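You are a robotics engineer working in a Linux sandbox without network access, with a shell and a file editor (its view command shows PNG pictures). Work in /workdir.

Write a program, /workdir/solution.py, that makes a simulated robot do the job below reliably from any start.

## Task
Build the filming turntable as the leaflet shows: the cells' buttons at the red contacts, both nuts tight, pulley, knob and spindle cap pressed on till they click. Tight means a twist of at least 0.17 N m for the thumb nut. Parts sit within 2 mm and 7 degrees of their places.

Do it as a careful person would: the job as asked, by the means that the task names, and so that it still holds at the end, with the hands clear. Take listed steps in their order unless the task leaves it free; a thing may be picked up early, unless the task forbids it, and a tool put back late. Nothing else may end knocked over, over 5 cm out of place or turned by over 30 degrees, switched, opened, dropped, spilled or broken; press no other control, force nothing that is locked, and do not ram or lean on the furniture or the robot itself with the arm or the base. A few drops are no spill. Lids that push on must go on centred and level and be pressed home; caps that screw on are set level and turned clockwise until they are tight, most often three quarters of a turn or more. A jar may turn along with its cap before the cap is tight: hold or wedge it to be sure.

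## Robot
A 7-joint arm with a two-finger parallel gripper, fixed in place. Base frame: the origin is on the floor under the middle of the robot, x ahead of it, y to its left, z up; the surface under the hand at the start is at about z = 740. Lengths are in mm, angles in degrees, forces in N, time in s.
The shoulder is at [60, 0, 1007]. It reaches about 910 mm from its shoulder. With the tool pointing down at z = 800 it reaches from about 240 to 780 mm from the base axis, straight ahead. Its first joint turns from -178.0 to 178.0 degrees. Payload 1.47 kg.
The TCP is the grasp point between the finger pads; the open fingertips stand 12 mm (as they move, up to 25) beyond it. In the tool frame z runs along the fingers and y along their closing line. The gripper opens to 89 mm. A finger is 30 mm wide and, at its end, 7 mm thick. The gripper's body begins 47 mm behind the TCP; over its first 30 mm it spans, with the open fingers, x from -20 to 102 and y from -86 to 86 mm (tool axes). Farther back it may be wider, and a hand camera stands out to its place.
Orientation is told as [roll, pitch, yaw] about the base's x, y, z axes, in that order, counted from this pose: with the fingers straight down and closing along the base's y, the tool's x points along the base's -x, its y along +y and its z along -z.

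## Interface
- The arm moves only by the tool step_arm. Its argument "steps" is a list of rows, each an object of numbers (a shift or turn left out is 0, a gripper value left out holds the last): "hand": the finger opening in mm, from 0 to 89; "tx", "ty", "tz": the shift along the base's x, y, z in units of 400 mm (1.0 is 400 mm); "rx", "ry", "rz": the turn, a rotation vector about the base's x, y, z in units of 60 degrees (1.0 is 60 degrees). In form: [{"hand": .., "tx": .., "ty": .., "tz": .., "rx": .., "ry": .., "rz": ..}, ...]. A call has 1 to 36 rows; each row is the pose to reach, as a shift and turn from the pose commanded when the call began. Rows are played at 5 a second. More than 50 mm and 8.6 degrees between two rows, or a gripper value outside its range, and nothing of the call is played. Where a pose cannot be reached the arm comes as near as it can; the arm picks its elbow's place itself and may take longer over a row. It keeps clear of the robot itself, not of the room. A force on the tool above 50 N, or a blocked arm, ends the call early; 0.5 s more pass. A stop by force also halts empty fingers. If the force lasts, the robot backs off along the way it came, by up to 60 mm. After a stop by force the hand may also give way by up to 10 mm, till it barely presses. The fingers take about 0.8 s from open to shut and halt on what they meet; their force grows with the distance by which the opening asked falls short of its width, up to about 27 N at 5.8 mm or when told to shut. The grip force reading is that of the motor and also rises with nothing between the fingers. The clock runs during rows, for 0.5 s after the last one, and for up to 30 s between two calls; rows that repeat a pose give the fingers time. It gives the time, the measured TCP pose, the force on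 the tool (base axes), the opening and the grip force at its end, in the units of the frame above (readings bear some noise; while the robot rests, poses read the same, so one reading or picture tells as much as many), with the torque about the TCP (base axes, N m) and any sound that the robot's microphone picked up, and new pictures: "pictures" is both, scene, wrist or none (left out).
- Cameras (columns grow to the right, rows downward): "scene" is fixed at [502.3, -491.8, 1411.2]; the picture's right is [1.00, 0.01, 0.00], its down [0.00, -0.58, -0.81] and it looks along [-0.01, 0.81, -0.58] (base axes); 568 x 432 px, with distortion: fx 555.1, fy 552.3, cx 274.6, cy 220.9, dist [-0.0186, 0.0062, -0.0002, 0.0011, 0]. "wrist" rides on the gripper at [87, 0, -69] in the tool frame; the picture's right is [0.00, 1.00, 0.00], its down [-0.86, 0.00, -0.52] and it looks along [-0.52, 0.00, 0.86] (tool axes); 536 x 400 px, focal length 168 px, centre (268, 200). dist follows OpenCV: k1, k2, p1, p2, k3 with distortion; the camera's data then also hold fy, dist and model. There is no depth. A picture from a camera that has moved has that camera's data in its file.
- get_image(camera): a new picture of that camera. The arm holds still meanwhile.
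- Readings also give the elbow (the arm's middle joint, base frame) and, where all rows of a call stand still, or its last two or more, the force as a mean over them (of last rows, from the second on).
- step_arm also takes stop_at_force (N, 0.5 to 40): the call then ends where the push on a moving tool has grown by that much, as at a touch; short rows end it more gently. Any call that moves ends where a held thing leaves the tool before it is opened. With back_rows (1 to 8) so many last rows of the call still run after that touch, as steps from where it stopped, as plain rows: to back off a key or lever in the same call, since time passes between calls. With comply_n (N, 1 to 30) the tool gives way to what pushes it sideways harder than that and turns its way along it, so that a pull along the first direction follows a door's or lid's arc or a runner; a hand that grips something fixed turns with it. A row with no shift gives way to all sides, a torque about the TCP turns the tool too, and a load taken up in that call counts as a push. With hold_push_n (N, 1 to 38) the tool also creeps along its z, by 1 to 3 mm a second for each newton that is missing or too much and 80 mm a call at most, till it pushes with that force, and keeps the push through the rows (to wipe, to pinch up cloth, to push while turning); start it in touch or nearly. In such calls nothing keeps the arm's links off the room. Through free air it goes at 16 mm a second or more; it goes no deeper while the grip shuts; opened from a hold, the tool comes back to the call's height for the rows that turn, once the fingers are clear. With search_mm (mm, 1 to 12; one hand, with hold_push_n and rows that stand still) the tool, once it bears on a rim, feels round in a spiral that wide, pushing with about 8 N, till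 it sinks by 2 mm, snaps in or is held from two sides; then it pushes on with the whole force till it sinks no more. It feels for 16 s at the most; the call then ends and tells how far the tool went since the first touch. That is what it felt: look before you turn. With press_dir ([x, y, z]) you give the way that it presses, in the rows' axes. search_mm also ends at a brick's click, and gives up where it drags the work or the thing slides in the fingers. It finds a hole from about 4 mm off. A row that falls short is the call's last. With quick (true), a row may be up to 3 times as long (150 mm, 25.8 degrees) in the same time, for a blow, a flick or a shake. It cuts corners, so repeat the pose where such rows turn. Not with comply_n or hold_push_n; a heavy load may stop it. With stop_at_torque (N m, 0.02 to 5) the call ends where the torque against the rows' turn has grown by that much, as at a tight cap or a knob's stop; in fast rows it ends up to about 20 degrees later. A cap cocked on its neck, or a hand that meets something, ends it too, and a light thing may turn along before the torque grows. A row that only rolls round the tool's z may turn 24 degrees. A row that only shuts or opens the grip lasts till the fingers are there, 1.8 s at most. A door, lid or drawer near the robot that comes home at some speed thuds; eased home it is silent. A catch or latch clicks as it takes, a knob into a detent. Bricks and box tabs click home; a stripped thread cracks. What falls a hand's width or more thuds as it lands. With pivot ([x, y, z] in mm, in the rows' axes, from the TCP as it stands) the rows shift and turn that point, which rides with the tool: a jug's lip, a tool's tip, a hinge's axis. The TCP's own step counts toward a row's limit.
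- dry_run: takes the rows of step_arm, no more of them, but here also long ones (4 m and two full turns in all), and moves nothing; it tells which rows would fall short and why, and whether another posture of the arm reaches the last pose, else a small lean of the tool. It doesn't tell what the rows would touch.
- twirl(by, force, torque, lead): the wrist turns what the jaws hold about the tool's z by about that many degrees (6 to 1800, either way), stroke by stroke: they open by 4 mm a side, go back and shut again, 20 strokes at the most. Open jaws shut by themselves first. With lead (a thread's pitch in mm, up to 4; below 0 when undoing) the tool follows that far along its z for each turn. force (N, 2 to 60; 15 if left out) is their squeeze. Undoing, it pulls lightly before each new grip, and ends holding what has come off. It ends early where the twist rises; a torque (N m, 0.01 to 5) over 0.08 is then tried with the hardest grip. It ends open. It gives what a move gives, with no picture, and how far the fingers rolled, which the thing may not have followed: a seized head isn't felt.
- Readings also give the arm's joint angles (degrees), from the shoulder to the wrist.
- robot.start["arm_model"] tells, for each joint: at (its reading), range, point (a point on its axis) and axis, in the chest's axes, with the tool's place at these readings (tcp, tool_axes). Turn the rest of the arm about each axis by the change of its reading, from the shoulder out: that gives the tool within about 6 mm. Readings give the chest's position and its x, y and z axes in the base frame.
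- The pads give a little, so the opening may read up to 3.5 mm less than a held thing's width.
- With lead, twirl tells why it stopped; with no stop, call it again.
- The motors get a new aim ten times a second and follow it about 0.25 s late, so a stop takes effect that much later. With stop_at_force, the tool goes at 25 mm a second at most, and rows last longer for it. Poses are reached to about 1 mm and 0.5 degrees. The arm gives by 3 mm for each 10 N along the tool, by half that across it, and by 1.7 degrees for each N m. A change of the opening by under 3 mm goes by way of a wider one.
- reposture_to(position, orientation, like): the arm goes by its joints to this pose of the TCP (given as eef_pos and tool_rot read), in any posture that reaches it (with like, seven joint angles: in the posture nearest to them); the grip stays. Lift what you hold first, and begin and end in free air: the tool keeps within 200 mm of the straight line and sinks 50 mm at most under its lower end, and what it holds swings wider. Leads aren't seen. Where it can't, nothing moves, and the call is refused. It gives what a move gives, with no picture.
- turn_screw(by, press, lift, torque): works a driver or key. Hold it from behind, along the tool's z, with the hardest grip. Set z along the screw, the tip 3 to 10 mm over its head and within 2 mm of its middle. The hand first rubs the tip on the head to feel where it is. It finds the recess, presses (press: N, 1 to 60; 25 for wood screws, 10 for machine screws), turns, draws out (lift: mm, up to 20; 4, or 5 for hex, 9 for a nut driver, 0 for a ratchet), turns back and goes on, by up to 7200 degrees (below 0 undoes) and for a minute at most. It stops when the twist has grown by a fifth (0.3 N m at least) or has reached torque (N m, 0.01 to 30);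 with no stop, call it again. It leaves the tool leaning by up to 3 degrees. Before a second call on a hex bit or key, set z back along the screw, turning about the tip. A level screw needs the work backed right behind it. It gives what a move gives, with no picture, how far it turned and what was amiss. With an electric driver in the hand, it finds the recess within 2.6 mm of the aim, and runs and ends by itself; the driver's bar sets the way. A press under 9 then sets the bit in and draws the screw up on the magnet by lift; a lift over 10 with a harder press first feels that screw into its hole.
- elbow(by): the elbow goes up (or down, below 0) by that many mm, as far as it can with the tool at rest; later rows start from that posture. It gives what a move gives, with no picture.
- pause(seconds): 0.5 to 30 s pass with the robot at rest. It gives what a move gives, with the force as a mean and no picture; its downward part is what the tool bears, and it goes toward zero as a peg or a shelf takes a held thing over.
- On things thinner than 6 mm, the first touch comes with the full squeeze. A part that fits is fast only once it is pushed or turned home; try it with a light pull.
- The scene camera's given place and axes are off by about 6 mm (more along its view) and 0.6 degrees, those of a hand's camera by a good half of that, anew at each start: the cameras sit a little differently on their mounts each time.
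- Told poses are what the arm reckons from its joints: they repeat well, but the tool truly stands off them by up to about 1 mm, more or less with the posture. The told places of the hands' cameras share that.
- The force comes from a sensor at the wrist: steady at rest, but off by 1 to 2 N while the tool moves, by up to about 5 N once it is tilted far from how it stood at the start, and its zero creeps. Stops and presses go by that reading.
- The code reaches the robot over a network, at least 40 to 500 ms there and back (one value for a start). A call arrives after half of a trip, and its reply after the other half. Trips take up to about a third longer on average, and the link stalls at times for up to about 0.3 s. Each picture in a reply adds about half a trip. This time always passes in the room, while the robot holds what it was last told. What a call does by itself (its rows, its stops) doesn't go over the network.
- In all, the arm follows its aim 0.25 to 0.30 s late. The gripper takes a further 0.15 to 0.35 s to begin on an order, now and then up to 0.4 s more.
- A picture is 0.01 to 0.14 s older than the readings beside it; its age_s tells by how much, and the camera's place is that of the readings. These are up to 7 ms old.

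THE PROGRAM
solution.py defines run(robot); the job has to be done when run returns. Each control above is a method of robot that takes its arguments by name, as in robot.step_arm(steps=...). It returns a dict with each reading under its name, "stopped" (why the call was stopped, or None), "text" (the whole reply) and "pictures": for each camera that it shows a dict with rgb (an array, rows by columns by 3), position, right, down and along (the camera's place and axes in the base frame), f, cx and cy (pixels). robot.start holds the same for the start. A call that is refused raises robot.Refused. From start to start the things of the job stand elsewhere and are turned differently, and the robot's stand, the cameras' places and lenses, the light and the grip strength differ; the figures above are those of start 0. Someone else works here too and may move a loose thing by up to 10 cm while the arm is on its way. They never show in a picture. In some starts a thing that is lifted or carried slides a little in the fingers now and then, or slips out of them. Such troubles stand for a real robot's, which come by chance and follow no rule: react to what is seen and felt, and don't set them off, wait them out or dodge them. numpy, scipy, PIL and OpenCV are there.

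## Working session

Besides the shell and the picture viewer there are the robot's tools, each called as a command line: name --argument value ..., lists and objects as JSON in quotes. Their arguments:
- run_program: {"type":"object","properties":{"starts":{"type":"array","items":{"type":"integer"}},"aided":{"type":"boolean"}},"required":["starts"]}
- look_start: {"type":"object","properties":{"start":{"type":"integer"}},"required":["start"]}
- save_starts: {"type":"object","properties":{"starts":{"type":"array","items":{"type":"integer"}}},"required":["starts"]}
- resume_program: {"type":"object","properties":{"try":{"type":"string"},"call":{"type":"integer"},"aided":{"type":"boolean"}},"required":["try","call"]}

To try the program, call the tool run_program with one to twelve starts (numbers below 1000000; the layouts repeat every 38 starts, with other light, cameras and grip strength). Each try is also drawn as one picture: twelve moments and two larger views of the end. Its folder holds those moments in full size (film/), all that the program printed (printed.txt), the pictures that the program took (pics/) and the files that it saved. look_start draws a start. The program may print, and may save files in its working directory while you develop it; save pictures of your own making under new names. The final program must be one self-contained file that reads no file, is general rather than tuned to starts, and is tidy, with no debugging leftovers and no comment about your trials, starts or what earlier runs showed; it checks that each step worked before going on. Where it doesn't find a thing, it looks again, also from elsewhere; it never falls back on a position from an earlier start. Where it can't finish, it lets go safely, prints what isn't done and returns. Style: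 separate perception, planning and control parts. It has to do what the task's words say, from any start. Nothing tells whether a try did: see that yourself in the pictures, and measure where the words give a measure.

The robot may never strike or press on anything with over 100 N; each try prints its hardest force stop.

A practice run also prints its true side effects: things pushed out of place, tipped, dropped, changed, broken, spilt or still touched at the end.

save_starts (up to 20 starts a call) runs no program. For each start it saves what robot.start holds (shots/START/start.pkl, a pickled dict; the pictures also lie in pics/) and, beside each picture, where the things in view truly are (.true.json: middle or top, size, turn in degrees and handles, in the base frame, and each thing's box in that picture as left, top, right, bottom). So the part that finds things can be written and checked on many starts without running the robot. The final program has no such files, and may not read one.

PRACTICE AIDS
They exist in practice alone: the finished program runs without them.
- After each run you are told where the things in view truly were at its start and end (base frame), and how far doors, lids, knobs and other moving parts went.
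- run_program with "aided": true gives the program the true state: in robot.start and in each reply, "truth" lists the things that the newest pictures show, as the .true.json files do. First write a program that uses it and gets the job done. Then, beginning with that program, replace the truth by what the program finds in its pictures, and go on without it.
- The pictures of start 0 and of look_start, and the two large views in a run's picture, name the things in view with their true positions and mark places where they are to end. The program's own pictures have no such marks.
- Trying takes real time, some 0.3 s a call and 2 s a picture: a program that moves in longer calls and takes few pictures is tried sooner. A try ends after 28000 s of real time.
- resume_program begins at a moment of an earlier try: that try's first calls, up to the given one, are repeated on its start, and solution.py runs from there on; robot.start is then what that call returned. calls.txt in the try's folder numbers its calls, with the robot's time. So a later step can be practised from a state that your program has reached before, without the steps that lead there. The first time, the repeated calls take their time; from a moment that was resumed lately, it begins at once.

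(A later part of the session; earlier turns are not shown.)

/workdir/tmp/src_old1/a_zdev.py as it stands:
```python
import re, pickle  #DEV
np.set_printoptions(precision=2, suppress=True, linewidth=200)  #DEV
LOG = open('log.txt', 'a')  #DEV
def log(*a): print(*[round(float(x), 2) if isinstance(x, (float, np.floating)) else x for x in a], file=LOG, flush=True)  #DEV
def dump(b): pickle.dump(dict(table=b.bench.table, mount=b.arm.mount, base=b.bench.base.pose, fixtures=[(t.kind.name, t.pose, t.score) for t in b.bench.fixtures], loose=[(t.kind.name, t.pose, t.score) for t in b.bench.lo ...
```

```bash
        log('  draw', {k: p and round(p.cost, 1) for k, p in plans.items()})  #DEV
        swept = Relief([Thing(COVER, moved(cover.pose, way * step)) for step in (0, by / 2, by + 5)], -np.inf, cover.position)
        for other in bench.loose:
            if other is not cover and other.kind.height + other.position[2] > cover.position[2] - 2 \
                    and np.isfinite(swept.gap(other.pose[None], other.kind.edges[:, 0], 6.0)[0]):
                return self.move_aside(other)
        bench.hover(tool, 25, HOOK_WIDTH)
        if arm.feel(tool, 4, 2.0):
            raise Trouble('the fingers met something behind the cover')
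        blocked = arm.feel(moved(tool, way * (by + 4)), 7, 2.5)
        drawn = (arm.pose[:3, 3] - tool[:3, 3]) @ way - 4
        arm.follow([moved(arm.aim, -3 * way)])
        arm.rise(30)
        cover.pose = moved(cover.pose, way * max(drawn, 0))
        if blocked:
            raise Trouble('the cover caught on something')

    # Fitting

    def insert(self, seat, goal):
        """Lowers the load onto its seat; `goal` is the tool's pose when it is home."""
        arm, kind = self.arm, seat.kind
        arm.sounds.clear()

        def home():
            log('  depth', self.bench.base.pose[:3, :3].T @ (arm.pose[:3, 3] - goal[:3, 3]), arm.sounds)  #DEV
            self.check_load()
            if kind in SNAPPING:
                return arm.sounds[-1:] in (['snap'], ['click'])
            return arm.pose[2, 3] - goal[2, 3] < {NUT: 7.3, BALL: BALL_FALL + 3}.get(kind, 2.0)

        end = raised(goal, BALL_FALL if kind is BALL else -7)
        if arm.feel(raised(goal, seat.entry + 5), 5, 4.0) and arm.pose[2, 3] > goal[2, 3] + seat.entry + 12:
            raise Trouble(f'the {kind.name} met something above its seat')
        arm.feel(end, 5, 1.2)
        for force, width in ((11, 3), (14, 5), (18, 5)):
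            if home():
                return
            arm.search(force, width)
        if not home():
            raise Trouble(f'the {kind.name} does not go home')

    def screw(self, seat):
        """Turns the nut down stroke by stroke with a light grip, then tightens it with a hard one."""
        arm = self.arm
        axis = shift(*(arm.pose @ self.load.pose)[:3, 3])
        start, floor = arm.pose, (self.bench.base.pose @ seat.pose)[2, 3] - axis[2, 3]
        soft, wide = self.load_width - 2.5, self.load_width + RELEASE_SPARE + 0.5

        def turned(angle, total):
            return raised(axis @ turn(Z * -angle) @ inverse(axis) @ start, max(floor, -NUT_LEAD * total / 360) - 1.0)

        def stroke(first, last, total, step):
            count = int(np.ceil(abs(last - first) / step))
            return [turned(angle, total) for angle in np.linspace(first, last, count + 1)[1:]]

        total = angle = 0.0
        for _ in range(60):
            arm.play(stroke(angle, NUT_STROKE, total, 8.0), stop_at_torque=0.1)
            reached = -wrap(yaw_of(arm.aim) - yaw_of(start)) if arm.stopped else NUT_STROKE
            total, angle = total + reached - angle, reached
            log('  stroke', total, angle, arm.torque[2])  #DEV
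            self.check_load()
            if arm.stopped:
                break
            back = stroke(angle, 0.0, total, 8.0)
            arm.play([arm.aim] + back + back[-1:] * 2, [wide] * (len(back) + 2) + [soft])
            angle = 0.0
        for _ in range(4):
            back = stroke(angle, 0.0, total, 8.0)
            arm.play([arm.aim] + back + back[-1:] * 2, [wide] * (len(back) + 2) + [0])
            rest = arm.torque[2]
            arm.play(stroke(0.0, 50.0, total, 1.5), stop_at_torque=0.25)
            angle = -wrap(yaw_of(arm.aim) - yaw_of(start))
            log('  tighten', angle, arm.torque[2] - rest, arm.stopped)  #DEV
            if arm.stopped:
                return
        raise Trouble('the thumb nut does not get tight')

    def install(self, seat):
        """One attempt to fill a seat; says whether it did, or only made way for that."""
        bench, kind = self.bench, seat.kind
        thing, views = self.fetch(kind)
        goal = bench.base.pose @ raised(seat.pose, BALL_FALL * (kind is BALL))
        askew = tilt_of(thing.pose) > 3.5
        plan = None if askew or self.burdens(thing) else plan_transfer(thing, goal, bench.things(thing), bench.table)
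        if not plan:
            hindrance = None if askew else self.hindrance(thing, goal, True)
            if not hindrance and kind is COVER and not askew and thing.position[2] > bench.table + 12:
                self.draw_in(thing, goal)
            else:
                self.move_aside(hindrance or thing)
            return False
        log('  plan', plan.cost, stance(thing.pose @ plan.take), stance(goal @ plan.put), inverse(plan.take)[:3, 3])  #DEV
        self.pick(thing, plan, views)
        view = self.carry(bench.base.pose @ seat.pose, seat.entry + 14)
        bench.refit_base(bench.base_views[-2:] + [view], Thing(kind, self.arm.pose @ self.load.pose))
        self.insert(seat, bench.base.pose @ seat.pose @ inverse(self.load.pose))
        if kind is NUT:
            self.screw(seat)
        self.release()
        bench.filled.append(seat)
        bench.filled.pop()
        bench.examine(seat)
        bench.filled.append(seat)
        return True

    def recover(self):
        """Frees the hand after a mishap and looks for what it lost."""
        arm, bench, load = self.arm, self.bench, self.load
        arm.feel(within_reach(raised(arm.aim, 30)), 25, 4.0)
        if load and arm.width > self.load_width - 3:
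            for spot in free_spots(load.kind, bench.things(), bench.ground, bench.table, arm.pose[:3, 3])[:1]:
                self.put_down(spot @ turn(Z * (yaw_of(arm.pose @ load.pose) + azimuth(spot[:3, 3]) - azimuth(arm.pose[:3, 3]))))
        elif load:
            self.load = None
            first, last = self.trail[0], self.trail[-1]
            bench.refuted.clear()
            bench.look_round(load.kind, np.linspace(first, last, 1 + int(norm(last - first) / 110 + 0.5)))

    def persist(self, step, *arguments):
        """Tries a step till it says that it is done."""
        for _ in range(7):
            try:
                if step(*arguments) is not False:
                    return
            except Trouble as trouble:
                print('Trying again:', trouble)
                log('!! trouble', trouble)  #DEV
                self.recover()
        raise Trouble('too many attempts')

    def build(self):
        bench = self.bench
        self.arm.unwind()
        self.persist(bench.set_up)
        self.persist(bench.survey)
        self.assemble()

    def assemble(self):
        bench = self.bench
        for step in STEPS:
            for seat in sorted(step, key=lambda each: -stance(bench.base.pose @ each.pose)[0]):
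                if seat not in bench.filled:
                    log('==', seat.kind.name, self.arm.reply['time'])  #DEV
                    dump(self)  #DEV
                    self.persist(self.install, seat)
        self.arm.rise(60)


def run(robot):
    try:
        Builder(robot).build()
    except Trouble as trouble:
        print('Not done:', trouble)
E
python - <<'E'
def sub(p,a,b):
    s=open(p).read(); assert a in s,(p,a); open(p,'w').write(s.replace(a,b))
sub('/workdir/src/a_head.py',"import itertools\nfrom dataclasses import dataclass, field","import itertools\nimport re\nfrom dataclasses import dataclass")
sub('/workdir/src/a_zdev.py',"import re, pickle","import pickle")
sub('/workdir/src/a_zdev.py',"time=b.arm.reply['time']","ground=b.bench.ground, time=b.arm.reply['time']")
sub('/workdir/src/h_job.py',"self.put_down(spot @ plan.put @ inverse(self.facing(plan, spot)))","self.put_down(spot)")
sub('/workdir/src/h_job.py',"        bench.filled.append(seat)\n        bench.filled.pop()\n","")
sub('/workdir/tmp/restore.py',"    return b","    n.ground=ST.get('ground',NO_LOAD)\n    return b")
E
./mk.sh; python -c "import lib"; rm -f log.txt
```

```text
(no output)
```

```bash
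cd /workdir && ls && wc -l src/*.py && cat src/a_head.py src/a_zdev.py src/b_solid.py
```

```text
ba.py
ctl0.py
dev.py
exp.py
geo.py
lib.py
mk.sh
pics
runs
shots
solution.py
src
start0
tmp
   99 src/a_head.py
    5 src/a_zdev.py
   77 src/b_solid.py
  206 src/c_kit.py
  369 src/d_see.py
   59 src/e_reach.py
  222 src/f_plan.py
  104 src/g_arm.py
  485 src/h_job.py
 1626 total
"""Builds the filming turntable from its kit, in the leaflet's order.

The file has five parts: the drawings of the kit and of the hand, perception (edge models matched to the hand
camera's pictures), planning (grips, reach, clearance, paths), control (moves, touches, presses) and the job.
Lengths are in mm, angles in degrees, forces in N; poses are 4 x 4 matrices.
"""
import functools
import itertools
import re
from dataclasses import dataclass

import cv2
import numpy as np
from scipy import ndimage
from scipy.optimize import least_squares
from scipy.spatial.transform import Rotation


class Trouble(Exception):
    """A step did not work out; the message says what was seen or felt."""


# ======================================================================================================================
# Geometry
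# ======================================================================================================================

X, Y, Z = np.eye(3)


def frame(rotation=None, position=(0, 0, 0)):
    pose = np.eye(4)
    pose[:3, 3] = position
    if rotation is not None:
        pose[:3, :3] = rotation
    return pose


def shift(x=0.0, y=0.0, z=0.0):
    return frame(None, (x, y, z))


def turn(vector):
    """The pose that turns about the origin by a rotation vector in degrees."""
    return frame(Rotation.from_rotvec(np.asarray(vector, float), degrees=True).as_matrix())


def upright(x, y, z, yaw=0.0):
    return shift(x, y, z) @ turn(Z * yaw)


def moved(pose, by):
    return frame(pose[:3, :3], pose[:3, 3] + by)


def apply(pose, points):
    return np.asarray(points, float) @ pose[:3, :3].T + pose[:3, 3]


def inverse(pose):
    return frame(pose[:3, :3].T, -pose[:3, :3].T @ pose[:3, 3])


def turn_between(start, end):
    return Rotation.from_matrix(end[:3, :3] @ start[:3, :3].T).as_rotvec(degrees=True)


def norm(vector):
    return np.linalg.norm(vector, axis=-1)


def unit(vector):
    return vector / np.maximum(norm(vector), 1e-9)[..., None]


def wrap(angle):
    return (angle + 180.0) % 360.0 - 180.0


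def heading(vector):
    return np.degrees(np.arctan2(vector[..., 1], vector[..., 0]))


def direction(angle):
    angle = np.radians(angle)
    return np.stack([np.cos(angle), np.sin(angle), np.zeros_like(angle)], -1)


def yaw_of(pose):
    return heading(pose[:3, 0])


def tilt_of(pose):
    """How far the pose's z axis is from plumb, up or down."""
    return np.degrees(np.arccos(np.clip(np.abs(pose[..., 2, 2]), 0, 1)))


def apart(a, b):
    """The level distance between two poses."""
    return norm(a[:2, 3] - b[:2, 3])
import pickle  #DEV
np.set_printoptions(precision=2, suppress=True, linewidth=200)  #DEV
LOG = open('log.txt', 'a')  #DEV
def log(*a): print(*[round(float(x), 2) if isinstance(x, (float, np.floating)) else x for x in a], file=LOG, flush=True)  #DEV
def dump(b): pickle.dump(dict(table=b.bench.table, mount=b.arm.mount, base=b.bench.base.pose, fixtures=[(t.kind.name, t.pose, t.score) for t in b.bench.fixtures], loose=[(t.kind.name, t.pose, t.score) for t in b.bench.loose], filled=[[k for k, s in enumerate(SEATS) if s is f][0] for f in b.bench.filled], ground=b.bench.ground, time=b.arm.reply['time']), open('state%02d.pkl' % len(b.bench.filled), 'wb'))  #DEV


# ======================================================================================================================
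# Drawings: convex solids and their edges
# ======================================================================================================================

@dataclass
class Solid:
    """A convex body: its bounding planes (normal, offset) and samples of its edges.

    An edge sample holds its point, its tangent and the normals of the two faces that meet there.
    A solid without planes is a mere marking."""
    planes: np.ndarray
    edges: np.ndarray

    def placed(self, pose):
        normals = self.planes[:, :3] @ pose[:3, :3].T
        edges = self.edges @ pose[:3, :3].T
        edges[:, 0] += pose[:3, 3]
        return Solid(np.column_stack([normals, self.planes[:, 3] + normals @ pose[:3, 3]]), edges)

    def pierce(self, starts, ways, grow=0.0):
        """Where the lines start + t * way enter and leave the solid, as two arrays of t."""
        room = self.planes[:, 3] + grow - starts @ self.planes[:, :3].T
        speed = ways @ self.planes[:, :3].T
        t = room / np.where(np.abs(speed) < 1e-9, 1e-9, speed)
        return np.where(speed <= -1e-9, t, -np.inf).max(-1), np.where(speed > -1e-9, t, np.inf).min(-1)


def prism(corners, low, high, spacing=2.0):
    """An upright solid over a convex outline, given anticlockwise."""
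    corners = np.column_stack([corners, np.zeros(len(corners))])
    sides = np.roll(corners, -1, 0) - corners
    tangents, lengths = unit(sides), norm(sides)
    normals = np.cross(tangents, Z)
    count = max(8, round(lengths.sum() / spacing))
    along = (np.arange(count) + 0.5) * lengths.sum() / count
    side = np.searchsorted(np.cumsum(lengths), along)
    rim = corners[side] + tangents[side] * (along - np.cumsum(lengths)[side] + lengths[side])[:, None]
    up = np.tile(Z, (count, 1))
    if low == high:
        return Solid(np.zeros((0, 4)), np.stack([rim + Z * high, tangents[side], up, 0 * up], 1))
    edges = [np.stack([rim + Z * z, tangents[side], normals[side], up * way], 1) for z, way in ((low, -1), (high, 1))]
    for z in np.arange(low + spacing / 2, high, spacing):
        edges.append(np.stack([corners + Z * z, np.tile(Z, (len(corners), 1)), np.roll(normals, 1, 0), normals], 1))
    planes = np.vstack([np.column_stack([normals, (normals * corners).sum(1)]), [0, 0, 1, high], [0, 0, -1, -low]])
    return Solid(planes, np.concatenate(edges))


def disc(radius, low, high, x=0.0, y=0.0, flats=np.inf, spacing=2.0):
    """An upright cylinder, with two flats if these are nearer to its axis than the radius."""
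    count = 16 if radius < 7 else 32
    corners = direction((np.arange(count) + 0.5) * 360 / count)[:, :2] * radius * (1 + 3.3 / count ** 2)
    corners[:, 0] = np.clip(corners[:, 0], -flats, flats)
    return prism(corners + (x, y), low, high, spacing)


def ring(radius, z, x=0.0, y=0.0, flats=np.inf):
    """The rim of a hole or of a round marking."""
    return disc(radius, z, z, x, y, flats)


def block(length, width, low, high, x=0.0, y=0.0, corner=0.0, spacing=2.0):
    angles = (np.arange(4)[:, None] * 90 + (np.linspace(0, 90, 5) if corner else [45])).ravel()
    signs = np.repeat([(1, 1), (-1, 1), (-1, -1), (1, -1)], len(angles) // 4, 0)
    corners = signs * (length / 2 - corner, width / 2 - corner) + corner * direction(angles)[:, :2]
    return prism(corners + (x, y), low, high, spacing)


def hidden(solids, eye, points):
    """Which of the points lie behind one of the solids, seen from the eye."""
    behind = np.zeros(len(points), bool)
    for solid in solids:
        if len(solid.planes):
            enter, leave = solid.pierce(eye, points - eye, -0.3)
            behind |= (enter < leave) & (enter < 1) & (leave > 0)
    return behind
```

```bash
cd /workdir && cat src/c_kit.py
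```

```text
# ======================================================================================================================
# Drawings: the kit and the hand
# ======================================================================================================================

# Colours as (hue, hue tolerance, saturation at which they count in full); a hue of None is any grey.
GREY, GLINT = (None, 0, 0.45), (None, 0, 0.6)
RED, ORANGE, WALNUT, WOOD = (3, 12, 0.4), (28, 12, 0.4), (30, 12, 0.3), (38, 12, 0.3)
BRASS, YELLOW, GREEN = (47, 17, 0.22), (53, 12, 0.5), (135, 25, 0.2)
TEAL, BLUE = (182, 18, 0.3), (215, 20, 0.2)


@dataclass(eq=False)
class Kind:
    """The drawing of one kind of thing. Its frame stands in the middle of its underside, z up."""
    name: str
    solids: list
    paint: list                      # (colour, points that show it)
    symmetry: int = 0                # the turn after which it looks the same; 0 for a round thing
    rests: tuple = (0.0,)            # heights over the table at which it is looked for
    least: float = 0.33              # the lowest score at which it is believed

    def __post_init__(self):
        self.edges = np.concatenate([solid.edges for solid in self.solids])
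        self.radius = norm(self.edges[:, 0, :2]).max()
        self.height = self.edges[:, 0, 2].max()

    def outline(self, eye):
        """Points and tangents of the creases and contours that an eye at this place sees."""
        points, tangents, first, second = self.edges.transpose(1, 0, 2)
        faces = ((eye - points) * first).sum(1) > 0, ((eye - points) * second).sum(1) > 0
        shown = (faces[0] != faces[1]) | (faces[0] & ((first * second).sum(1) < 0.8))
        shown[shown] = ~hidden(self.solids, eye, points[shown])
        return points[shown], tangents[shown]


class Sphere(Kind):
    def outline(self, eye):
        middle = Z * self.radius
        sight = unit(eye - middle)
        side = unit(np.cross(sight, (1.0, 0.1, 0.0)))
        spokes = direction(np.arange(24) * 15.0) @ np.array([side, np.cross(sight, side), sight])
        return middle + self.radius * spokes, np.cross(sight, spokes)


def dots(radius, z, x=0.0, y=0.0, count=12):
    return radius * direction(np.arange(count) * 360 / count) + (x, y, z)


def patch(length, width, z, x=0.0, y=0.0):
    grid = np.stack(np.meshgrid(np.linspace(-0.5, 0.5, 5), np.linspace(-0.5, 0.5, 3), 0), -1).reshape(-1, 3)
    return grid * (length, width, 0) + (x, y, z)


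PLATE = 10.0                         # height of the base plate's top
SPINDLE, IDLER_PIN, POCKET, BOARD_SEAT = (-53.0, 0.0), (-10.6, 0.0), (9.65, 0.0), (80.0, -38.0)
CUPS = [(SPINDLE[0] + a * 38.9, b * 38.9) for a in (-1, 1) for b in (-1, 1)]
STUDS = [(30.0, 34.7), (118.0, 34.7)]
BAYS = [(74.0, 20.1), (74.0, 49.4)]
STANDOFFS = [(BOARD_SEAT[0] + a * 24, BOARD_SEAT[1] + b * 13) for a, b in ((-1, 1), (1, -1), (-1, -1), (1, 1))]
ALONG_X = shift(0, 0, 9) @ turn(Y * 90)

BASE = Kind('base', [block(259, 143.5, 0, PLATE - 0.3, corner=7, spacing=6)] + [solid.placed(shift(z=PLATE)) for solid in (
    [disc(9, 0, 8, *SPINDLE), disc(3.8, 8, 56, *SPINDLE), disc(6, 0, 17, *IDLER_PIN), disc(2.3, 17, 32.5, *IDLER_PIN),
     disc(15.3, 0, 5, *POCKET, flats=12.5), ring(13.1, 5, *POCKET, flats=10.2)]
    + [solid for at in CUPS for solid in (disc(11.7, 0, 24.3, *at), ring(8.65, 24.3, *at))]
    + [solid for at in STUDS for solid in (disc(5.6, 0, 25, *at), disc(2.6, 25, 37, *at))]
    + [disc(3.75, 0, 7.7, *at) for at in STANDOFFS] + [disc(1.3, 7.7, 14.6, *at) for at in STANDOFFS[:2]]
    + [block(1.8, 12, 0, 17.4, x, y) for x in (39.6, 108.3) for _, y in BAYS]
    + [block(6, 3, 0, 13, x, y + side) for x in (50, 98) for _, y in BAYS for side in (-10.8, 10.8)])],
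    [(GREY, patch(200, 110, PLATE))], 360)

TRAY = Kind('tray', [block(170, 200, 0, 8, spacing=4)] + [block(5.5, 26, 8, 17, x, 10) for x in (-15, 15)]
            + [block(8, 43, 8, 17, x, 68.5, spacing=8) for x in (-28, 28)]
            + [block(20, 2, 8, 13, x, y) for x in (-60, -24, 24, 60) for y in (-51, -29)]
            + [solid for x in (-60, -20, 20, 60) for solid in (disc(8.3, 8, 15, x, -80), ring(5.8, 15, x, -80))],
            [(WOOD, np.vstack([patch(150, 10, 8, y=-14), patch(150, 4, 8, y=-94)]))], 360)

LEAFLET_LEAN = turn(X * 62)
LEAFLET = Kind('leaflet', [block(420, 300, -2, 0, y=150, spacing=8).placed(LEAFLET_LEAN)],
               [(GREY, patch(20, 4, 0, y=-8))], 180)

CELL = Kind('cell', [solid.placed(ALONG_X) for solid in (disc(9, -32.3, 30.7), disc(9.05, 17, 26.7), disc(3, 30.7, 32.5))],
            [(TEAL, patch(40, 6, 17.8, x=-8)), (GREY, patch(4, 6, 17.8, x=21.5))], 360, (8.0, 0.0))
COVER = Kind('cover', [block(106, 54, 0, 4, corner=6), ring(3.2, 4, -44), ring(3.2, 4, 44)],
             [(YELLOW, patch(70, 42, 4))], 180, (17.0, 0.0))
NUT = Kind('thumb nut', [disc(7, 0, 4), disc(12.5, 4, 12), ring(3.4, 12)], [(BRASS, dots(8.5, 12))], least=0.3)
BEARING = Kind('thrust bearing', [disc(14, 0, 9), ring(4.5, 9)], [(GREY, dots(9.5, 9))], least=0.55)
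BOARD = Kind('control board',
             [block(58, 36, 0, 1.8, corner=2), ring(1.9, 1.8, -24, 13), ring(1.9, 1.8, 24, -13),
              block(17, 17, 1.8, 11.5), disc(2.9, 11.5, 22), disc(3.1, 1.8, 9, -18, 1),
              block(10.5, 10.5, 1.8, 3.3, 18.6, 7), block(10.4, 8, 1.8, 5.7, -18.5, -13.5)],
             [(GREEN, np.vstack([patch(30, 3, 1.8, 0, 14), patch(20, 2, 1.8, 8, -15)])), (BLUE, dots(1.2, 9, -18, 1)),
              (GREY, np.vstack([dots(6, 11.5), dots(2.5, 3.3, 18.6, 7)]))], 360, (0.0, 8.0))
MOTOR = Kind('motor', [prism(12.4 * direction(np.ravel(np.linspace(40, 140, 5) + [[0], [180]]))[:, :2], 0, 15.6),
                       disc(1.2, 15.6, 25)], [(GREY, dots(6, 15.6))], 180)
KNOB = Kind('knob', [disc(10.8, 0, 15)], [(RED, dots(6, 15))])
PULLEY = Kind('pulley', [disc(6, 0, 12)], [(BRASS, dots(2.5, 12))])
DRIVE = Kind('drive wheel', [disc(28, 0, 8), ring(25, 8), disc(12, 8, 17), ring(4.5, 17)],
             [(BLUE, np.vstack([dots(20, 8), dots(8, 17)]))])
IDLER = Kind('idler wheel', [disc(14, 0, 9), ring(11.4, 9), disc(7, 9, 14), ring(3, 14)],
             [(ORANGE, np.vstack([dots(9.3, 9), dots(5, 14)]))])
BALL = Sphere('ball', [disc(5.5, 0, 16), disc(8, 4, 12)], [(GLINT, dots(1, 12))], 0, (0.0, 8.0, 13.0), 0.18)
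PLATTER = Kind('platter', [disc(70, 0, 4, spacing=4), disc(17, 4, 15), ring(4.5, 15)],
               [(GREY, np.vstack([dots(45, 4), dots(10, 15)]))])
CAP = Kind('spindle cap', [disc(9, 0, 12)], [(GREY, dots(4.5, 12))], least=0.53)
RISER = Kind('riser', [disc(27, 0, 34)], [(WALNUT, dots(17, 34))])

KIT = {CELL: 2, COVER: 1, NUT: 2, BEARING: 1, BOARD: 1, MOTOR: 1, KNOB: 1, PULLEY: 1, DRIVE: 1, IDLER: 1, BALL: 4,
       PLATTER: 1, CAP: 1, RISER: 1}

OPEN = 89.0


def fingertip(width):
    """How far the fingertips stand beyond the TCP at this opening."""
    return float(np.interp(width, (4, 15, 30, 50, 70, 80, 89), (24.6, 24.9, 24.5, 22.5, 18.3, 15.4, 12.2)))


def finger_boxes(width):
    """The fingers' blades, ribs, knuckles and links as (low corner, high corner) in the tool frame."""
    tip, pad = fingertip(width), width / 2
    one = [((-15, pad, tip - 38), (15, pad + 6.5, tip)), ((-8, pad, tip - 38), (8, pad + 11.5, tip - 12)),
           ((-16, pad, tip - 54), (16, pad + 20, tip - 38)), ((-17, pad - 4, tip - 72), (17, pad + 36, tip - 52))]
    return np.array(one + [((a[0], -b[1], a[2]), (b[0], -a[1], b[2])) for a, b in one], float)


def skin(boxes, spacing):
    """Points all over the faces of some boxes."""
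    points = []
    for low, high in np.array(boxes, float):
        axes = [np.linspace(a, b, int(np.ceil((b - a) / spacing)) + 1) for a, b in zip(low, high)]
        grid = np.stack(np.meshgrid(*axes), -1).reshape(-1, 3)
        points.append(grid[((grid == low) | (grid == high)).any(1)])
    return np.concatenate(points)


def finger_points(width):
    boxes = finger_boxes(width)
    points = np.concatenate([skin(boxes[[0, 1, 4, 5]], 3.4), skin(boxes[[2, 6]], 5.5)])
    return points[points[:, 2] > fingertip(width) - 44]


def body_points(width):
    """The hand behind its fingers, the camera and the wrist, all drawn a little too large."""
    links = width / 2 + 44
    return np.concatenate([skin([((-20, -links, -80), (20, links, fingertip(width) - 52))], 14),
                           skin([((-24, -55, -85), (107, 55, -44))], 16),
                           skin([((-62, -68, -150), (112, 68, -85)), ((-58, -58, -300), (58, 58, -150))], 35)])


@dataclass
class Hold:
    """Where the pads may close on a kind: a band up its z axis, of that width along the given directions."""
    low: float
    high: float
    width: float
    yaws: tuple = (0,)
    slide: tuple = (0, -5, 5, -9, 9)  # where along the pads the band may lie
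    rolls: tuple = (0,)               # how far the closing line may slope
    least: float = 3.5                # the shortest length of the band that the pads must cover
    pitches: tuple = (0, -8, 8, -16, 16, -24, 24, -32, 32, -40, 40)


HOLDS = {
    CELL: [Hold(6.5, 11.5, 18, (0, 180), (0, -4, 4), least=3.9)],
    COVER: [Hold(0, 4, 54, (0, 180), (0, -10, 10), (0, -4, 4, -7, 7, -10, 10), 2.5)],
    NUT: [Hold(4, 12, 25)],
    BEARING: [Hold(0, 9, 28)],
    BOARD: [Hold(2, 11.5, 17, (0, 90, 180, 270), (0, -4, 4)),
            Hold(12, 21, 5.8, tuple(range(0, 360, 30)), (0, -6, 6), least=5)],
    MOTOR: [Hold(0, 15, 24.8), Hold(0, 15, 19.2, (90,)), Hold(0, 15, 24.8, (-30, -15, 15, 30))],
    KNOB: [Hold(0, 14, 22)],
    PULLEY: [Hold(0, 12, 12)],
    DRIVE: [Hold(8, 17, 24), Hold(0, 8, 56)],
    IDLER: [Hold(0, 9, 28), Hold(9, 14, 14, least=3)],
    BALL: [Hold(4.5, 11.5, 16, slide=(0, -4, 4, -8, 8, -10.5, 10.5), least=6.4, pitches=(0,))],
    PLATTER: [Hold(4, 15, 34)],
    CAP: [Hold(0, 12, 18)],
    RISER: [Hold(10, 34, 54)],
}


@dataclass(eq=False)
class Seat:
    """Where a kind belongs, in the base's frame, and how far above that it can first touch something."""
    kind: Kind
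    pose: np.ndarray
    entry: float


def seats(kind, places, height, entry):
    return [Seat(kind, shift(*at, PLATE + height), entry) for at in places]


# The leaflet's steps, in its order.
STEPS = [seats(CELL, BAYS, 4, 14), seats(COVER, [(74, 34.7)], 25, 12), seats(NUT, STUDS, 29, 8),
         seats(BEARING, [SPINDLE], 8, 48.5), seats(BOARD, [BOARD_SEAT], 8, 7), seats(MOTOR, [POCKET], 0.5, 5),
         seats(KNOB, [BOARD_SEAT], 21, 9), seats(PULLEY, [POCKET], 17, 8.5),
         seats(DRIVE, [SPINDLE], 17, 39.5), seats(IDLER, [IDLER_PIN], 17, 15.5), seats(BALL, CUPS, 18, 7),
         seats(PLATTER, [SPINDLE], 33.5, 23), seats(CAP, [SPINDLE], 49, 7.5), seats(RISER, [SPINDLE], 38.5, 23)]
SEATS = sum(STEPS, [])
SNAPPING = (CELL, KNOB, PULLEY, CAP)
BALL_FALL = 4.0                      # the fingers do not fit into a cup, so a ball is let go this far above its seat
NUT_LEAD = 1.0
```

```bash
cd /workdir && cat src/d_see.py
```

```text
# ======================================================================================================================
# Perception
# ======================================================================================================================

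FAINT = 0.012                        # an edge this steep (per pixel) counts half


@dataclass(eq=False)
class Thing:
    """One thing of a kind, where it was last seen."""
    kind: Kind
    pose: np.ndarray
    score: float = 0.0

    @property
    def position(self):
        return self.pose[:3, 3]

    def solids(self):
        return [solid.placed(self.pose) for solid in self.kind.solids]


def sample(image, pixels):
    """The image's values at these pixels, and nothing outside it."""
    flat = np.asarray(pixels, np.float32).reshape(-1, 2)
    padded = np.concatenate([flat, np.zeros((1024 - len(flat) % 1024, 2), np.float32)]).reshape(-1, 1024, 2)
    values = cv2.remap(image, padded, None, cv2.INTER_LINEAR).reshape((-1,) + image.shape[2:])
    return values[:len(flat)].reshape(pixels.shape[:-1] + image.shape[2:])


def grain(tones):
    """Each pixel's edge direction as a doubled angle (cos, sin), with a length that nears 1 at any clear edge."""
    gx, gy = (cv2.Sobel(tones, cv2.CV_32F, *order, scale=1 / 8)[..., :3] for order in ((1, 0), (0, 1)))
    xx, yy, xy = (gx * gx).sum(-1), (gy * gy).sum(-1), (gx * gy).sum(-1)
    return np.stack([xx - yy, 2 * xy], -1) / (xx + yy + FAINT ** 2)[..., None]


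def glints(brightness, chroma):
    """How much each pixel is the middle of a small bright spot on grey or on wood, at the best of a few sizes."""
    best = np.zeros_like(brightness)
    for size in (1.4, 2.2, 3.4):
        soft = cv2.GaussianBlur(brightness, (0, 0), size)
        xx, yy, xy = (cv2.Sobel(soft, cv2.CV_32F, *order, scale=size ** 2 / 4) for order in ((2, 0), (0, 2), (1, 1)))
        best = np.maximum(best, -(xx + yy) / 2 - np.hypot((xx - yy) / 2, xy))
    around, wood = cv2.GaussianBlur(chroma, (0, 0), 4), direction(WOOD[0])[:2]
    return best * np.exp(-(norm(around - np.maximum(around @ wood, 0)[..., None] * wood) / 0.12) ** 2)


def doubled(normals):
    return np.stack([normals[..., 0] ** 2 - normals[..., 1] ** 2, 2 * normals[..., 0] * normals[..., 1]], -1)


def likeness(tones, colour):
    """From 0 to 1: how well tones (brightness, two chroma axes and glint) show a colour."""
    hue, tolerance, saturation = colour
    strength = np.clip(norm(tones[..., 1:3]) / saturation, 0, 1)
    if hue is None:
        return (1 - strength ** 2) * (np.clip(tones[..., 3] / 0.12, 0, 1) if colour is GLINT else 1)
    return strength * np.exp(-(wrap(heading(tones[..., 1:3]) - hue) / (1.5 * tolerance)) ** 4).astype(np.float32)


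class View:
    """A picture of the hand camera. `mount` is the correction of the camera's told place that all views share."""

    def __init__(self, picture, tool, width, mount):
        self.told = frame(np.column_stack([picture[axis] for axis in ('right', 'down', 'along')]), picture['position'])
        self.tool, self.width, self.mount = tool, width, mount
        self.focal, self.centre = picture['f'], np.array([picture['cx'], picture['cy']])
        self.tones = self.balanced(np.asarray(picture['rgb'], np.float32))
        self.free = self.past_hand()
        self.grain = grain(self.tones) * self.free[..., None]

    @property
    def pose(self):
        return self.told @ self.mount

    @staticmethod
    def balanced(rgb):
        """Log brightness and chroma, with the cast taken out that the grey hand and table show."""
        red, green, blue = np.log(cv2.GaussianBlur(rgb, (0, 0), 0.6) + 20).transpose(2, 0, 1)
        chroma = np.stack([red - (green + blue) / 2, (green - blue) * 0.866], -1)
        cast = np.median(chroma[-25:, 200:-200].reshape(-1, 2), 0)
        cast = np.median(chroma[norm(chroma - cast) < 0.08], 0)
        brightness = (red + green + blue) / 3
        return np.dstack([brightness, chroma - cast, glints(brightness, chroma - cast)]).astype(np.float32)

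    def past_hand(self):
        """1 where the picture shows the room, 0 on the hand and along the border."""
        free = np.zeros(self.tones.shape[:2], np.uint8)
        free[2:-78, 2:-2] = 1
        for box in finger_boxes(self.width):
            corners = self.project(apply(self.tool, list(itertools.product(*box.T))))
            cv2.fillConvexPoly(free, cv2.convexHull(np.round(corners).astype(np.int32)), 0)
        return cv2.erode(free, np.ones((5, 5), np.uint8)).astype(np.float32)

    def project(self, points, pose=None):
        local = apply(inverse(self.pose if pose is None else pose), points)
        return local[..., :2] * (self.focal / np.maximum(local[..., 2:], 5.0)) + self.centre

    def shows(self, points):
        return sample(self.free, self.project(points)) > 0.99

    def outline(self, kind, pose, others=()):
        """The kind's edges that this view shows at that pose: their points in its frame and normals in the picture."""
        eye = self.pose[:3, 3]
        points, tangents = kind.outline(apply(inverse(pose), eye))
        placed = apply(pose, points)
        run = self.project(apply(pose, points + tangents)) - self.project(placed)
        shown = self.shows(placed) & ~hidden(others, eye, placed) & (norm(run) > 0.3 * self.focal / norm(placed - eye))
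        return points[shown], unit(run[shown]) @ [[0, 1], [-1, 0]]

    def match(self, kind, pose, window, others=()):
        """Finds the steepest edge within a window of pixels across each edge of the drawing."""
        points, normals = self.outline(kind, pose, others)
        pixels = self.project(apply(pose, points))
        offsets = np.arange(-window - 0.5, window + 0.51, 0.25)
        profile = sample(self.tones, pixels[:, None] + normals[:, None] * offsets[:, None])
        steep = norm(profile[:, 4:, :3] - profile[:, :-4, :3])
        offsets = offsets[2:-2]
        peaks = (steep[:, 1:-1] >= steep[:, :-2]) & (steep[:, 1:-1] > steep[:, 2:])
        worth = peaks * np.sqrt(steep[:, 1:-1]) * np.exp(-0.7 * (offsets[1:-1] / window) ** 2)
        best, each = worth.argmax(1) + 1, np.arange(len(points))
        before, top, after = (steep[each, best + k] for k in (-1, 0, 1))
        offset = offsets[best] + 0.125 * (before - after) / np.minimum(before - 2 * top + after, -1e-6)
        found = peaks.any(1) & (top > 2 * FAINT)
        weight = np.sqrt(top / (top + 8 * FAINT))
        return points[found], (pixels + normals * offset[:, None])[found], (normals * weight[:, None])[found]


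def nudge(pose, values):
    """Shifts a pose and turns it about its own origin; takes one set of six values or many."""
    values = np.asarray(values, float)
    poses = np.tile(pose, values.shape[:-1] + (1, 1))
    poses[..., :3, :3] = Rotation.from_rotvec(values[..., 3:], degrees=True).as_matrix() @ pose[:3, :3]
    poses[..., :3, 3] += values[..., :3]
    return poses


def rate(kind, poses, views, others=()):
    """How well the pictures bear out each of some neighbouring poses: (edges, paint), both 1 at best."""
    edges, paint = np.zeros((2, len(poses))), np.zeros((len(kind.paint), 2, len(poses)))
    turned, placed = poses[:, :3, :3].transpose(0, 2, 1), poses[:, None, :3, 3]
    for view in views:
        points, normals = view.outline(kind, poses[0], others)
        step = 1 + len(points) // 200
        weight = 1e4 / norm(poses[0, :3, 3] - view.pose[:3, 3]) ** 2
        found = sample(view.grain, view.project(points[::step] @ turned + placed))
        edges[0] += weight * step * (found * doubled(normals[::step])).sum((1, 2))
        edges[1] += weight * len(points)
        for total, (colour, spots) in zip(paint, kind.paint):
            first = apply(poses[0], spots)
            spots = spots[view.shows(first) & ~hidden(others, view.pose[:3, 3], first)]
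            total[0] += weight * likeness(sample(view.tones, view.project(spots @ turned + placed)), colour).sum(1)
            total[1] += weight * len(spots)
    return edges[0] / (edges[1] + 1), (paint[:, 0] / (paint[:, 1] + 0.1)).mean(0)


def merit(edges, paint):
    return edges * (0.3 + 0.7 * paint) + 0.3 * (paint - 1)


def assess(kind, pose, views, others=()):
    return Thing(kind, pose, merit(*rate(kind, pose[None], views, others))[0])


def search(kind, pose, views, spread, others=(), rounds=5, count=300):
    """Closes in on the best pose within about that spread (three shifts and three turns) by sampling."""
    chance, spread = np.random.default_rng(0), np.array(spread, float)
    for _ in range(rounds):
        values = chance.uniform(-1, 1, (count, 6)) * spread
        values[0] = 0
        best = values[np.argsort(-merit(*rate(kind, nudge(pose, values), views, others)))[:6]]
        pose, spread = nudge(pose, best[0]), np.clip(2 * np.abs(best - best[0]).mean(0), 0.4 * spread, 0.8 * spread)
    return pose


def misfit(view, camera, pose, match):
    points, pixels, normals = match
    return ((view.project(apply(pose, points), camera) - pixels) * normals).sum(1)


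def fit(kind, pose, views, spread, others=(), windows=(2.5, 1.5, 1.2)):
    """Lays the drawing's edges on the pictures' to a fraction of a pixel, moving it only where spread allows."""
    free = np.array(spread) > 0
    axes = np.diag(np.array(spread, float))[free]
    for window in windows:
        matches = [view.match(kind, pose, window, others) for view in views]

        def errors(x):
            trial = nudge(pose, x @ axes)
            return np.concatenate([misfit(view, view.pose, trial, match) for view, match in zip(views, matches)]
                                  + [0.3 * x])

        pose = nudge(pose, least_squares(errors, np.zeros(len(axes)), loss='cauchy', f_scale=window / 4).x @ axes)
    return pose


def calibrate(start, views):
    """Finds the camera's true mount and the base's pose together, from views with the wrist turned several ways.

    The base's height has to be right in the pose to start from."""
    mount, pose = views[0].mount, start
    seen = [fit(BASE, search(BASE, pose, [view], (12, 12, 12, 0, 0, 3), rounds=8), [view], (3, 3, 3, 0, 0, 1))
            for view in views]
    trust = np.array([3.0, 3.0, 7.0, 0.5, 0.5, 0.5])
    axes = np.eye(6)[[0, 1, 5]]
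    x = np.zeros(9)
    for window in (2.0, 2.0, 1.5, 1.2):
        matches = [view.match(BASE, at, window) for view, at in zip(views, seen)]

        def errors(x):
            trial, camera = nudge(start, x[6:] @ axes), nudge(np.eye(4), x[:6])
            return np.concatenate([misfit(view, view.told @ camera, trial, match)
                                   for view, match in zip(views, matches)] + [np.tile(0.3 * x[:6] / trust, 10)])

        x = least_squares(errors, least_squares(errors, x, loss='soft_l1').x, loss='cauchy', f_scale=window / 4).x
        mount[:], pose = nudge(np.eye(4), x[:6]), nudge(start, x[6:] @ axes)
        seen = [pose] * len(views)
    return assess(BASE, pose, views)


class Chart:
    """The views, seen from straight above on level planes and averaged, for finding things anywhere on the table."""

    def __init__(self, views, table, middle, half, cell=1.5):
        self.views, self.table, self.cell = views, table, cell
        size = cv2.getOptimalDFTSize(int(2 * half / cell))
        steps = (np.arange(size) - size / 2) * cell
        self.grid = np.stack(np.meshgrid(steps + middle[0], steps + middle[1], 0), -1)[:, :, 0]
        self.layers = {}

    def layer(self, height):
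        """The spectrum of the edge directions on a plane at this height over the table, and the mean tones there."""
        if height not in self.layers:
            points = self.grid + Z * (self.table + height)
            edges, tones, weights = 0, 0, 0.15
            for view in self.views:
                pixels = view.project(points).astype(np.float32)
                weight = sample(view.free, pixels) * (250 / norm(points - view.pose[:3, 3])).astype(np.float32) ** 3
                flat = sample(view.tones, pixels)
                edges, tones = edges + grain(flat) * weight[..., None], tones + flat * weight[..., None]
                weights = weights + weight[..., None]
            self.layers[height] = cv2.dft(edges / weights), tones / weights
        return self.layers[height]

    def spectrum(self, points, values):
        template = np.zeros(self.grid.shape[:2] + (2,), np.float32)
        np.add.at(template, tuple(np.round(points[:, 1::-1] / self.cell).astype(int).T), values)
        return cv2.dft(template)

    def places(self, kind, count, extra_rests=()):
        """The likeliest poses of a kind, lying level."""
        points, tangents = kind.outline(Z * 1e5)
        levels = np.round(points[:, 2] / 2) * 2
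        common = [level for level in np.unique(levels) if np.mean(levels == level) > 0.08 and level < 60]
        best = np.full(self.grid.shape[:2], -np.inf, np.float32)
        yaws, rests = np.zeros_like(best), np.zeros_like(best)
        for rest in kind.rests + extra_rests:
            colour, spots = kind.paint[0]
            paint = likeness(self.layer(rest + round(spots[0, 2] / 2) * 2)[1], colour)
            paint = cv2.GaussianBlur(paint, (0, 0), (0.5 + norm(spots[:, :2]).mean() / 1.5) / self.cell)
            for yaw in np.arange(0, kind.symmetry or 1, np.degrees(2 * self.cell / kind.radius)):
                rim, normals = apply(turn(Z * yaw), points), apply(turn(Z * (yaw + 90)), tangents)
                total = sum(cv2.mulSpectrums(self.layer(rest + level)[0], self.spectrum(
                    rim[levels == level], doubled(normals[levels == level])), 0, conjB=True) for level in common)
                score = merit(cv2.idft(total, flags=cv2.DFT_SCALE)[..., 0] / np.isin(levels, common).sum(), paint)
                better = score > best
                best[better], yaws[better], rests[better] = score[better], yaw, rest
        peaks = np.argwhere(best == ndimage.maximum_filter(best, int(min(kind.radius, 25) * 1.5 / self.cell)))
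        peaks = sorted(map(tuple, peaks), key=lambda at: -best[at])[:count]
        return [upright(*self.grid[at][:2], self.table + rests[at], yaws[at]) for at in peaks]


def solids_of(things, near=None, within=np.inf):
    return [solid for thing in things if near is None or apart(thing.pose, near) < within + thing.kind.radius
            for solid in thing.solids()]


def overlap(thing, others):
    """The share of a thing that lies inside other things."""
    middle = Z * thing.kind.height / 2
    points = apply(thing.pose, middle + 0.7 * (thing.kind.edges[::7, 0] - middle))
    inside = np.zeros(len(points), bool)
    for solid in solids_of(others, thing.pose, thing.kind.radius):
        if len(solid.planes):
            inside |= (points @ solid.planes[:, :3].T < solid.planes[:, 3]).all(1)
    return inside.mean()


def nearest(views, pose, count=4):
    showing = [view for view in views if view.shows(apply(pose, dots(6, 8))).mean() > 0.5]
    return sorted(showing, key=lambda view: norm(view.pose[:3, 3] - pose[:3, 3]))[:count]


def floor_under(pose, things):
    """The height over the table of the base's plate or the tray's board, if one of them is under this pose."""
    for thing in things:
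        if thing.kind in (BASE, TRAY):
            slab = thing.kind.solids[0].edges[:, 0]
            if (np.abs(apply(inverse(thing.pose), pose[:3, 3])[:2]) < slab.max(0)[:2]).all():
                return slab[:, 2].max()
    return 0.0


def locate(kind, guess, views, things, table, doubt=4.0):
    """The best pose of a kind near a guess. What is nearly level or nearly on the table is taken to be so."""
    others = solids_of(things, guess, kind.radius + 40)
    yaw = min(10.0, np.degrees(2 * doubt / kind.radius)) if kind.symmetry else 0.0
    lean = 0.0
    pose = search(kind, guess, views, (doubt, doubt, 4, 0, 0, yaw), others, 4, int(np.clip(8 * doubt ** 2, 120, 600)))
    if kind is BOARD:
        lean = 6.0
        starts = [moved(pose, Z * 4) @ turn(Z * angle) for angle in range(0, 360, 45)]
        poses = [pose] + [search(kind, start, views, (8, 8, 8, 25, 25, 25), others, 7) for start in starts]
        pose = max(poses, key=lambda each: assess(kind, each, views, others).score)
    pose = fit(kind, pose, views, (2, 2, 2, lean, lean, yaw / 2), others)
    if tilt_of(pose) < 3.5:
        rest = min((floor_under(pose, things), kind.rests[0]), key=lambda height: abs(table + height - pose[2, 3]))
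        height = table + rest if abs(table + rest - pose[2, 3]) < 3.5 else max(pose[2, 3], table)
        pose = fit(kind, upright(*pose[:2, 3], height, yaw_of(pose)), views, (2, 2, 0, 0, 0, yaw / 2), others, (1.5, 1.2))
    thing = assess(kind, pose, views, others)
    thing.score *= min(1.0, 0.3 + 0.35 * len(views))
    return thing


def discover(chart, kind, count, things, refuted=(), lenience=1.0, extra_rests=()):
    """Up to count things of a kind that the chart shows and that are neither known nor refuted."""
    leaflets = [inverse(thing.pose) for thing in things if thing.kind is LEAFLET]
    tried = []
    for pose in chart.places(kind, count + 25, extra_rests):
        views = nearest(chart.views, pose)
        printed = any(abs(x) < 215 and y > 0 for x, y, _ in (apply(leaflet, pose[:3, 3]) for leaflet in leaflets))
        false = any(thing.kind is kind and apart(thing.pose, pose) < 8 for thing in refuted)
        if views and not (printed or false) and len(tried) < count + 3 and overlap(Thing(kind, pose), things) < 0.5:
            tried.append(locate(kind, pose, views, things, chart.table))
    found = []
    for thing in sorted(tried, key=lambda each: -each.score):
        if len(found) < count and thing.score > kind.least * lenience and overlap(thing, things + found) < 0.25:
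            found.append(thing)
    return found


def in_hand(kind, held, view):
    """A held thing's pose in the tool frame, after any slide down and any swing about the closing line."""
    pose = view.tool @ held
    pivot = view.tool @ shift(held[0, 3], 0, fingertip(view.width) - 4)
    slides = np.arange(-10, 2.1, 0.5)
    best, best_score = pose, -np.inf
    for swing in range(-28, 29, 4):
        poses = np.array([moved(pivot @ turn(Y * swing) @ inverse(pivot) @ pose, Z * slide) for slide in slides])
        scores = rate(kind, poses[::-1], [view])[0][::-1] - 0.008 * np.abs(slides) - 0.08 * bool(swing) - 0.002 * abs(swing)
        if scores.max() > best_score:
            best, best_score = poses[scores.argmax()], scores.max()
    return inverse(view.tool) @ best, best_score


def discover_leaflet(chart, base):
    """The leaflet, which leans back somewhere behind the base, or None."""
    tried = []
    for pose in chart.places(LEAFLET, 60):
        outward = direction(azimuth(base.position))
        pose = pose if pose[:3, 1] @ outward > 0 else pose @ turn(Z * 180)
        x, y, _ = apply(inverse(pose), base.position)
        if abs(x) < 300 and -300 < y < -72 and pose[:3, 1] @ outward > 0.7 and len(tried) < 4:
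            pose = search(LEAFLET, pose, chart.views, (50, 3, 0, 0, 0, 1), rounds=6)
            tried.append(assess(LEAFLET, fit(LEAFLET, pose, chart.views, (3, 3, 0, 0, 0, 1)), chart.views))
    return max(tried, key=lambda each: each.score, default=None)
```

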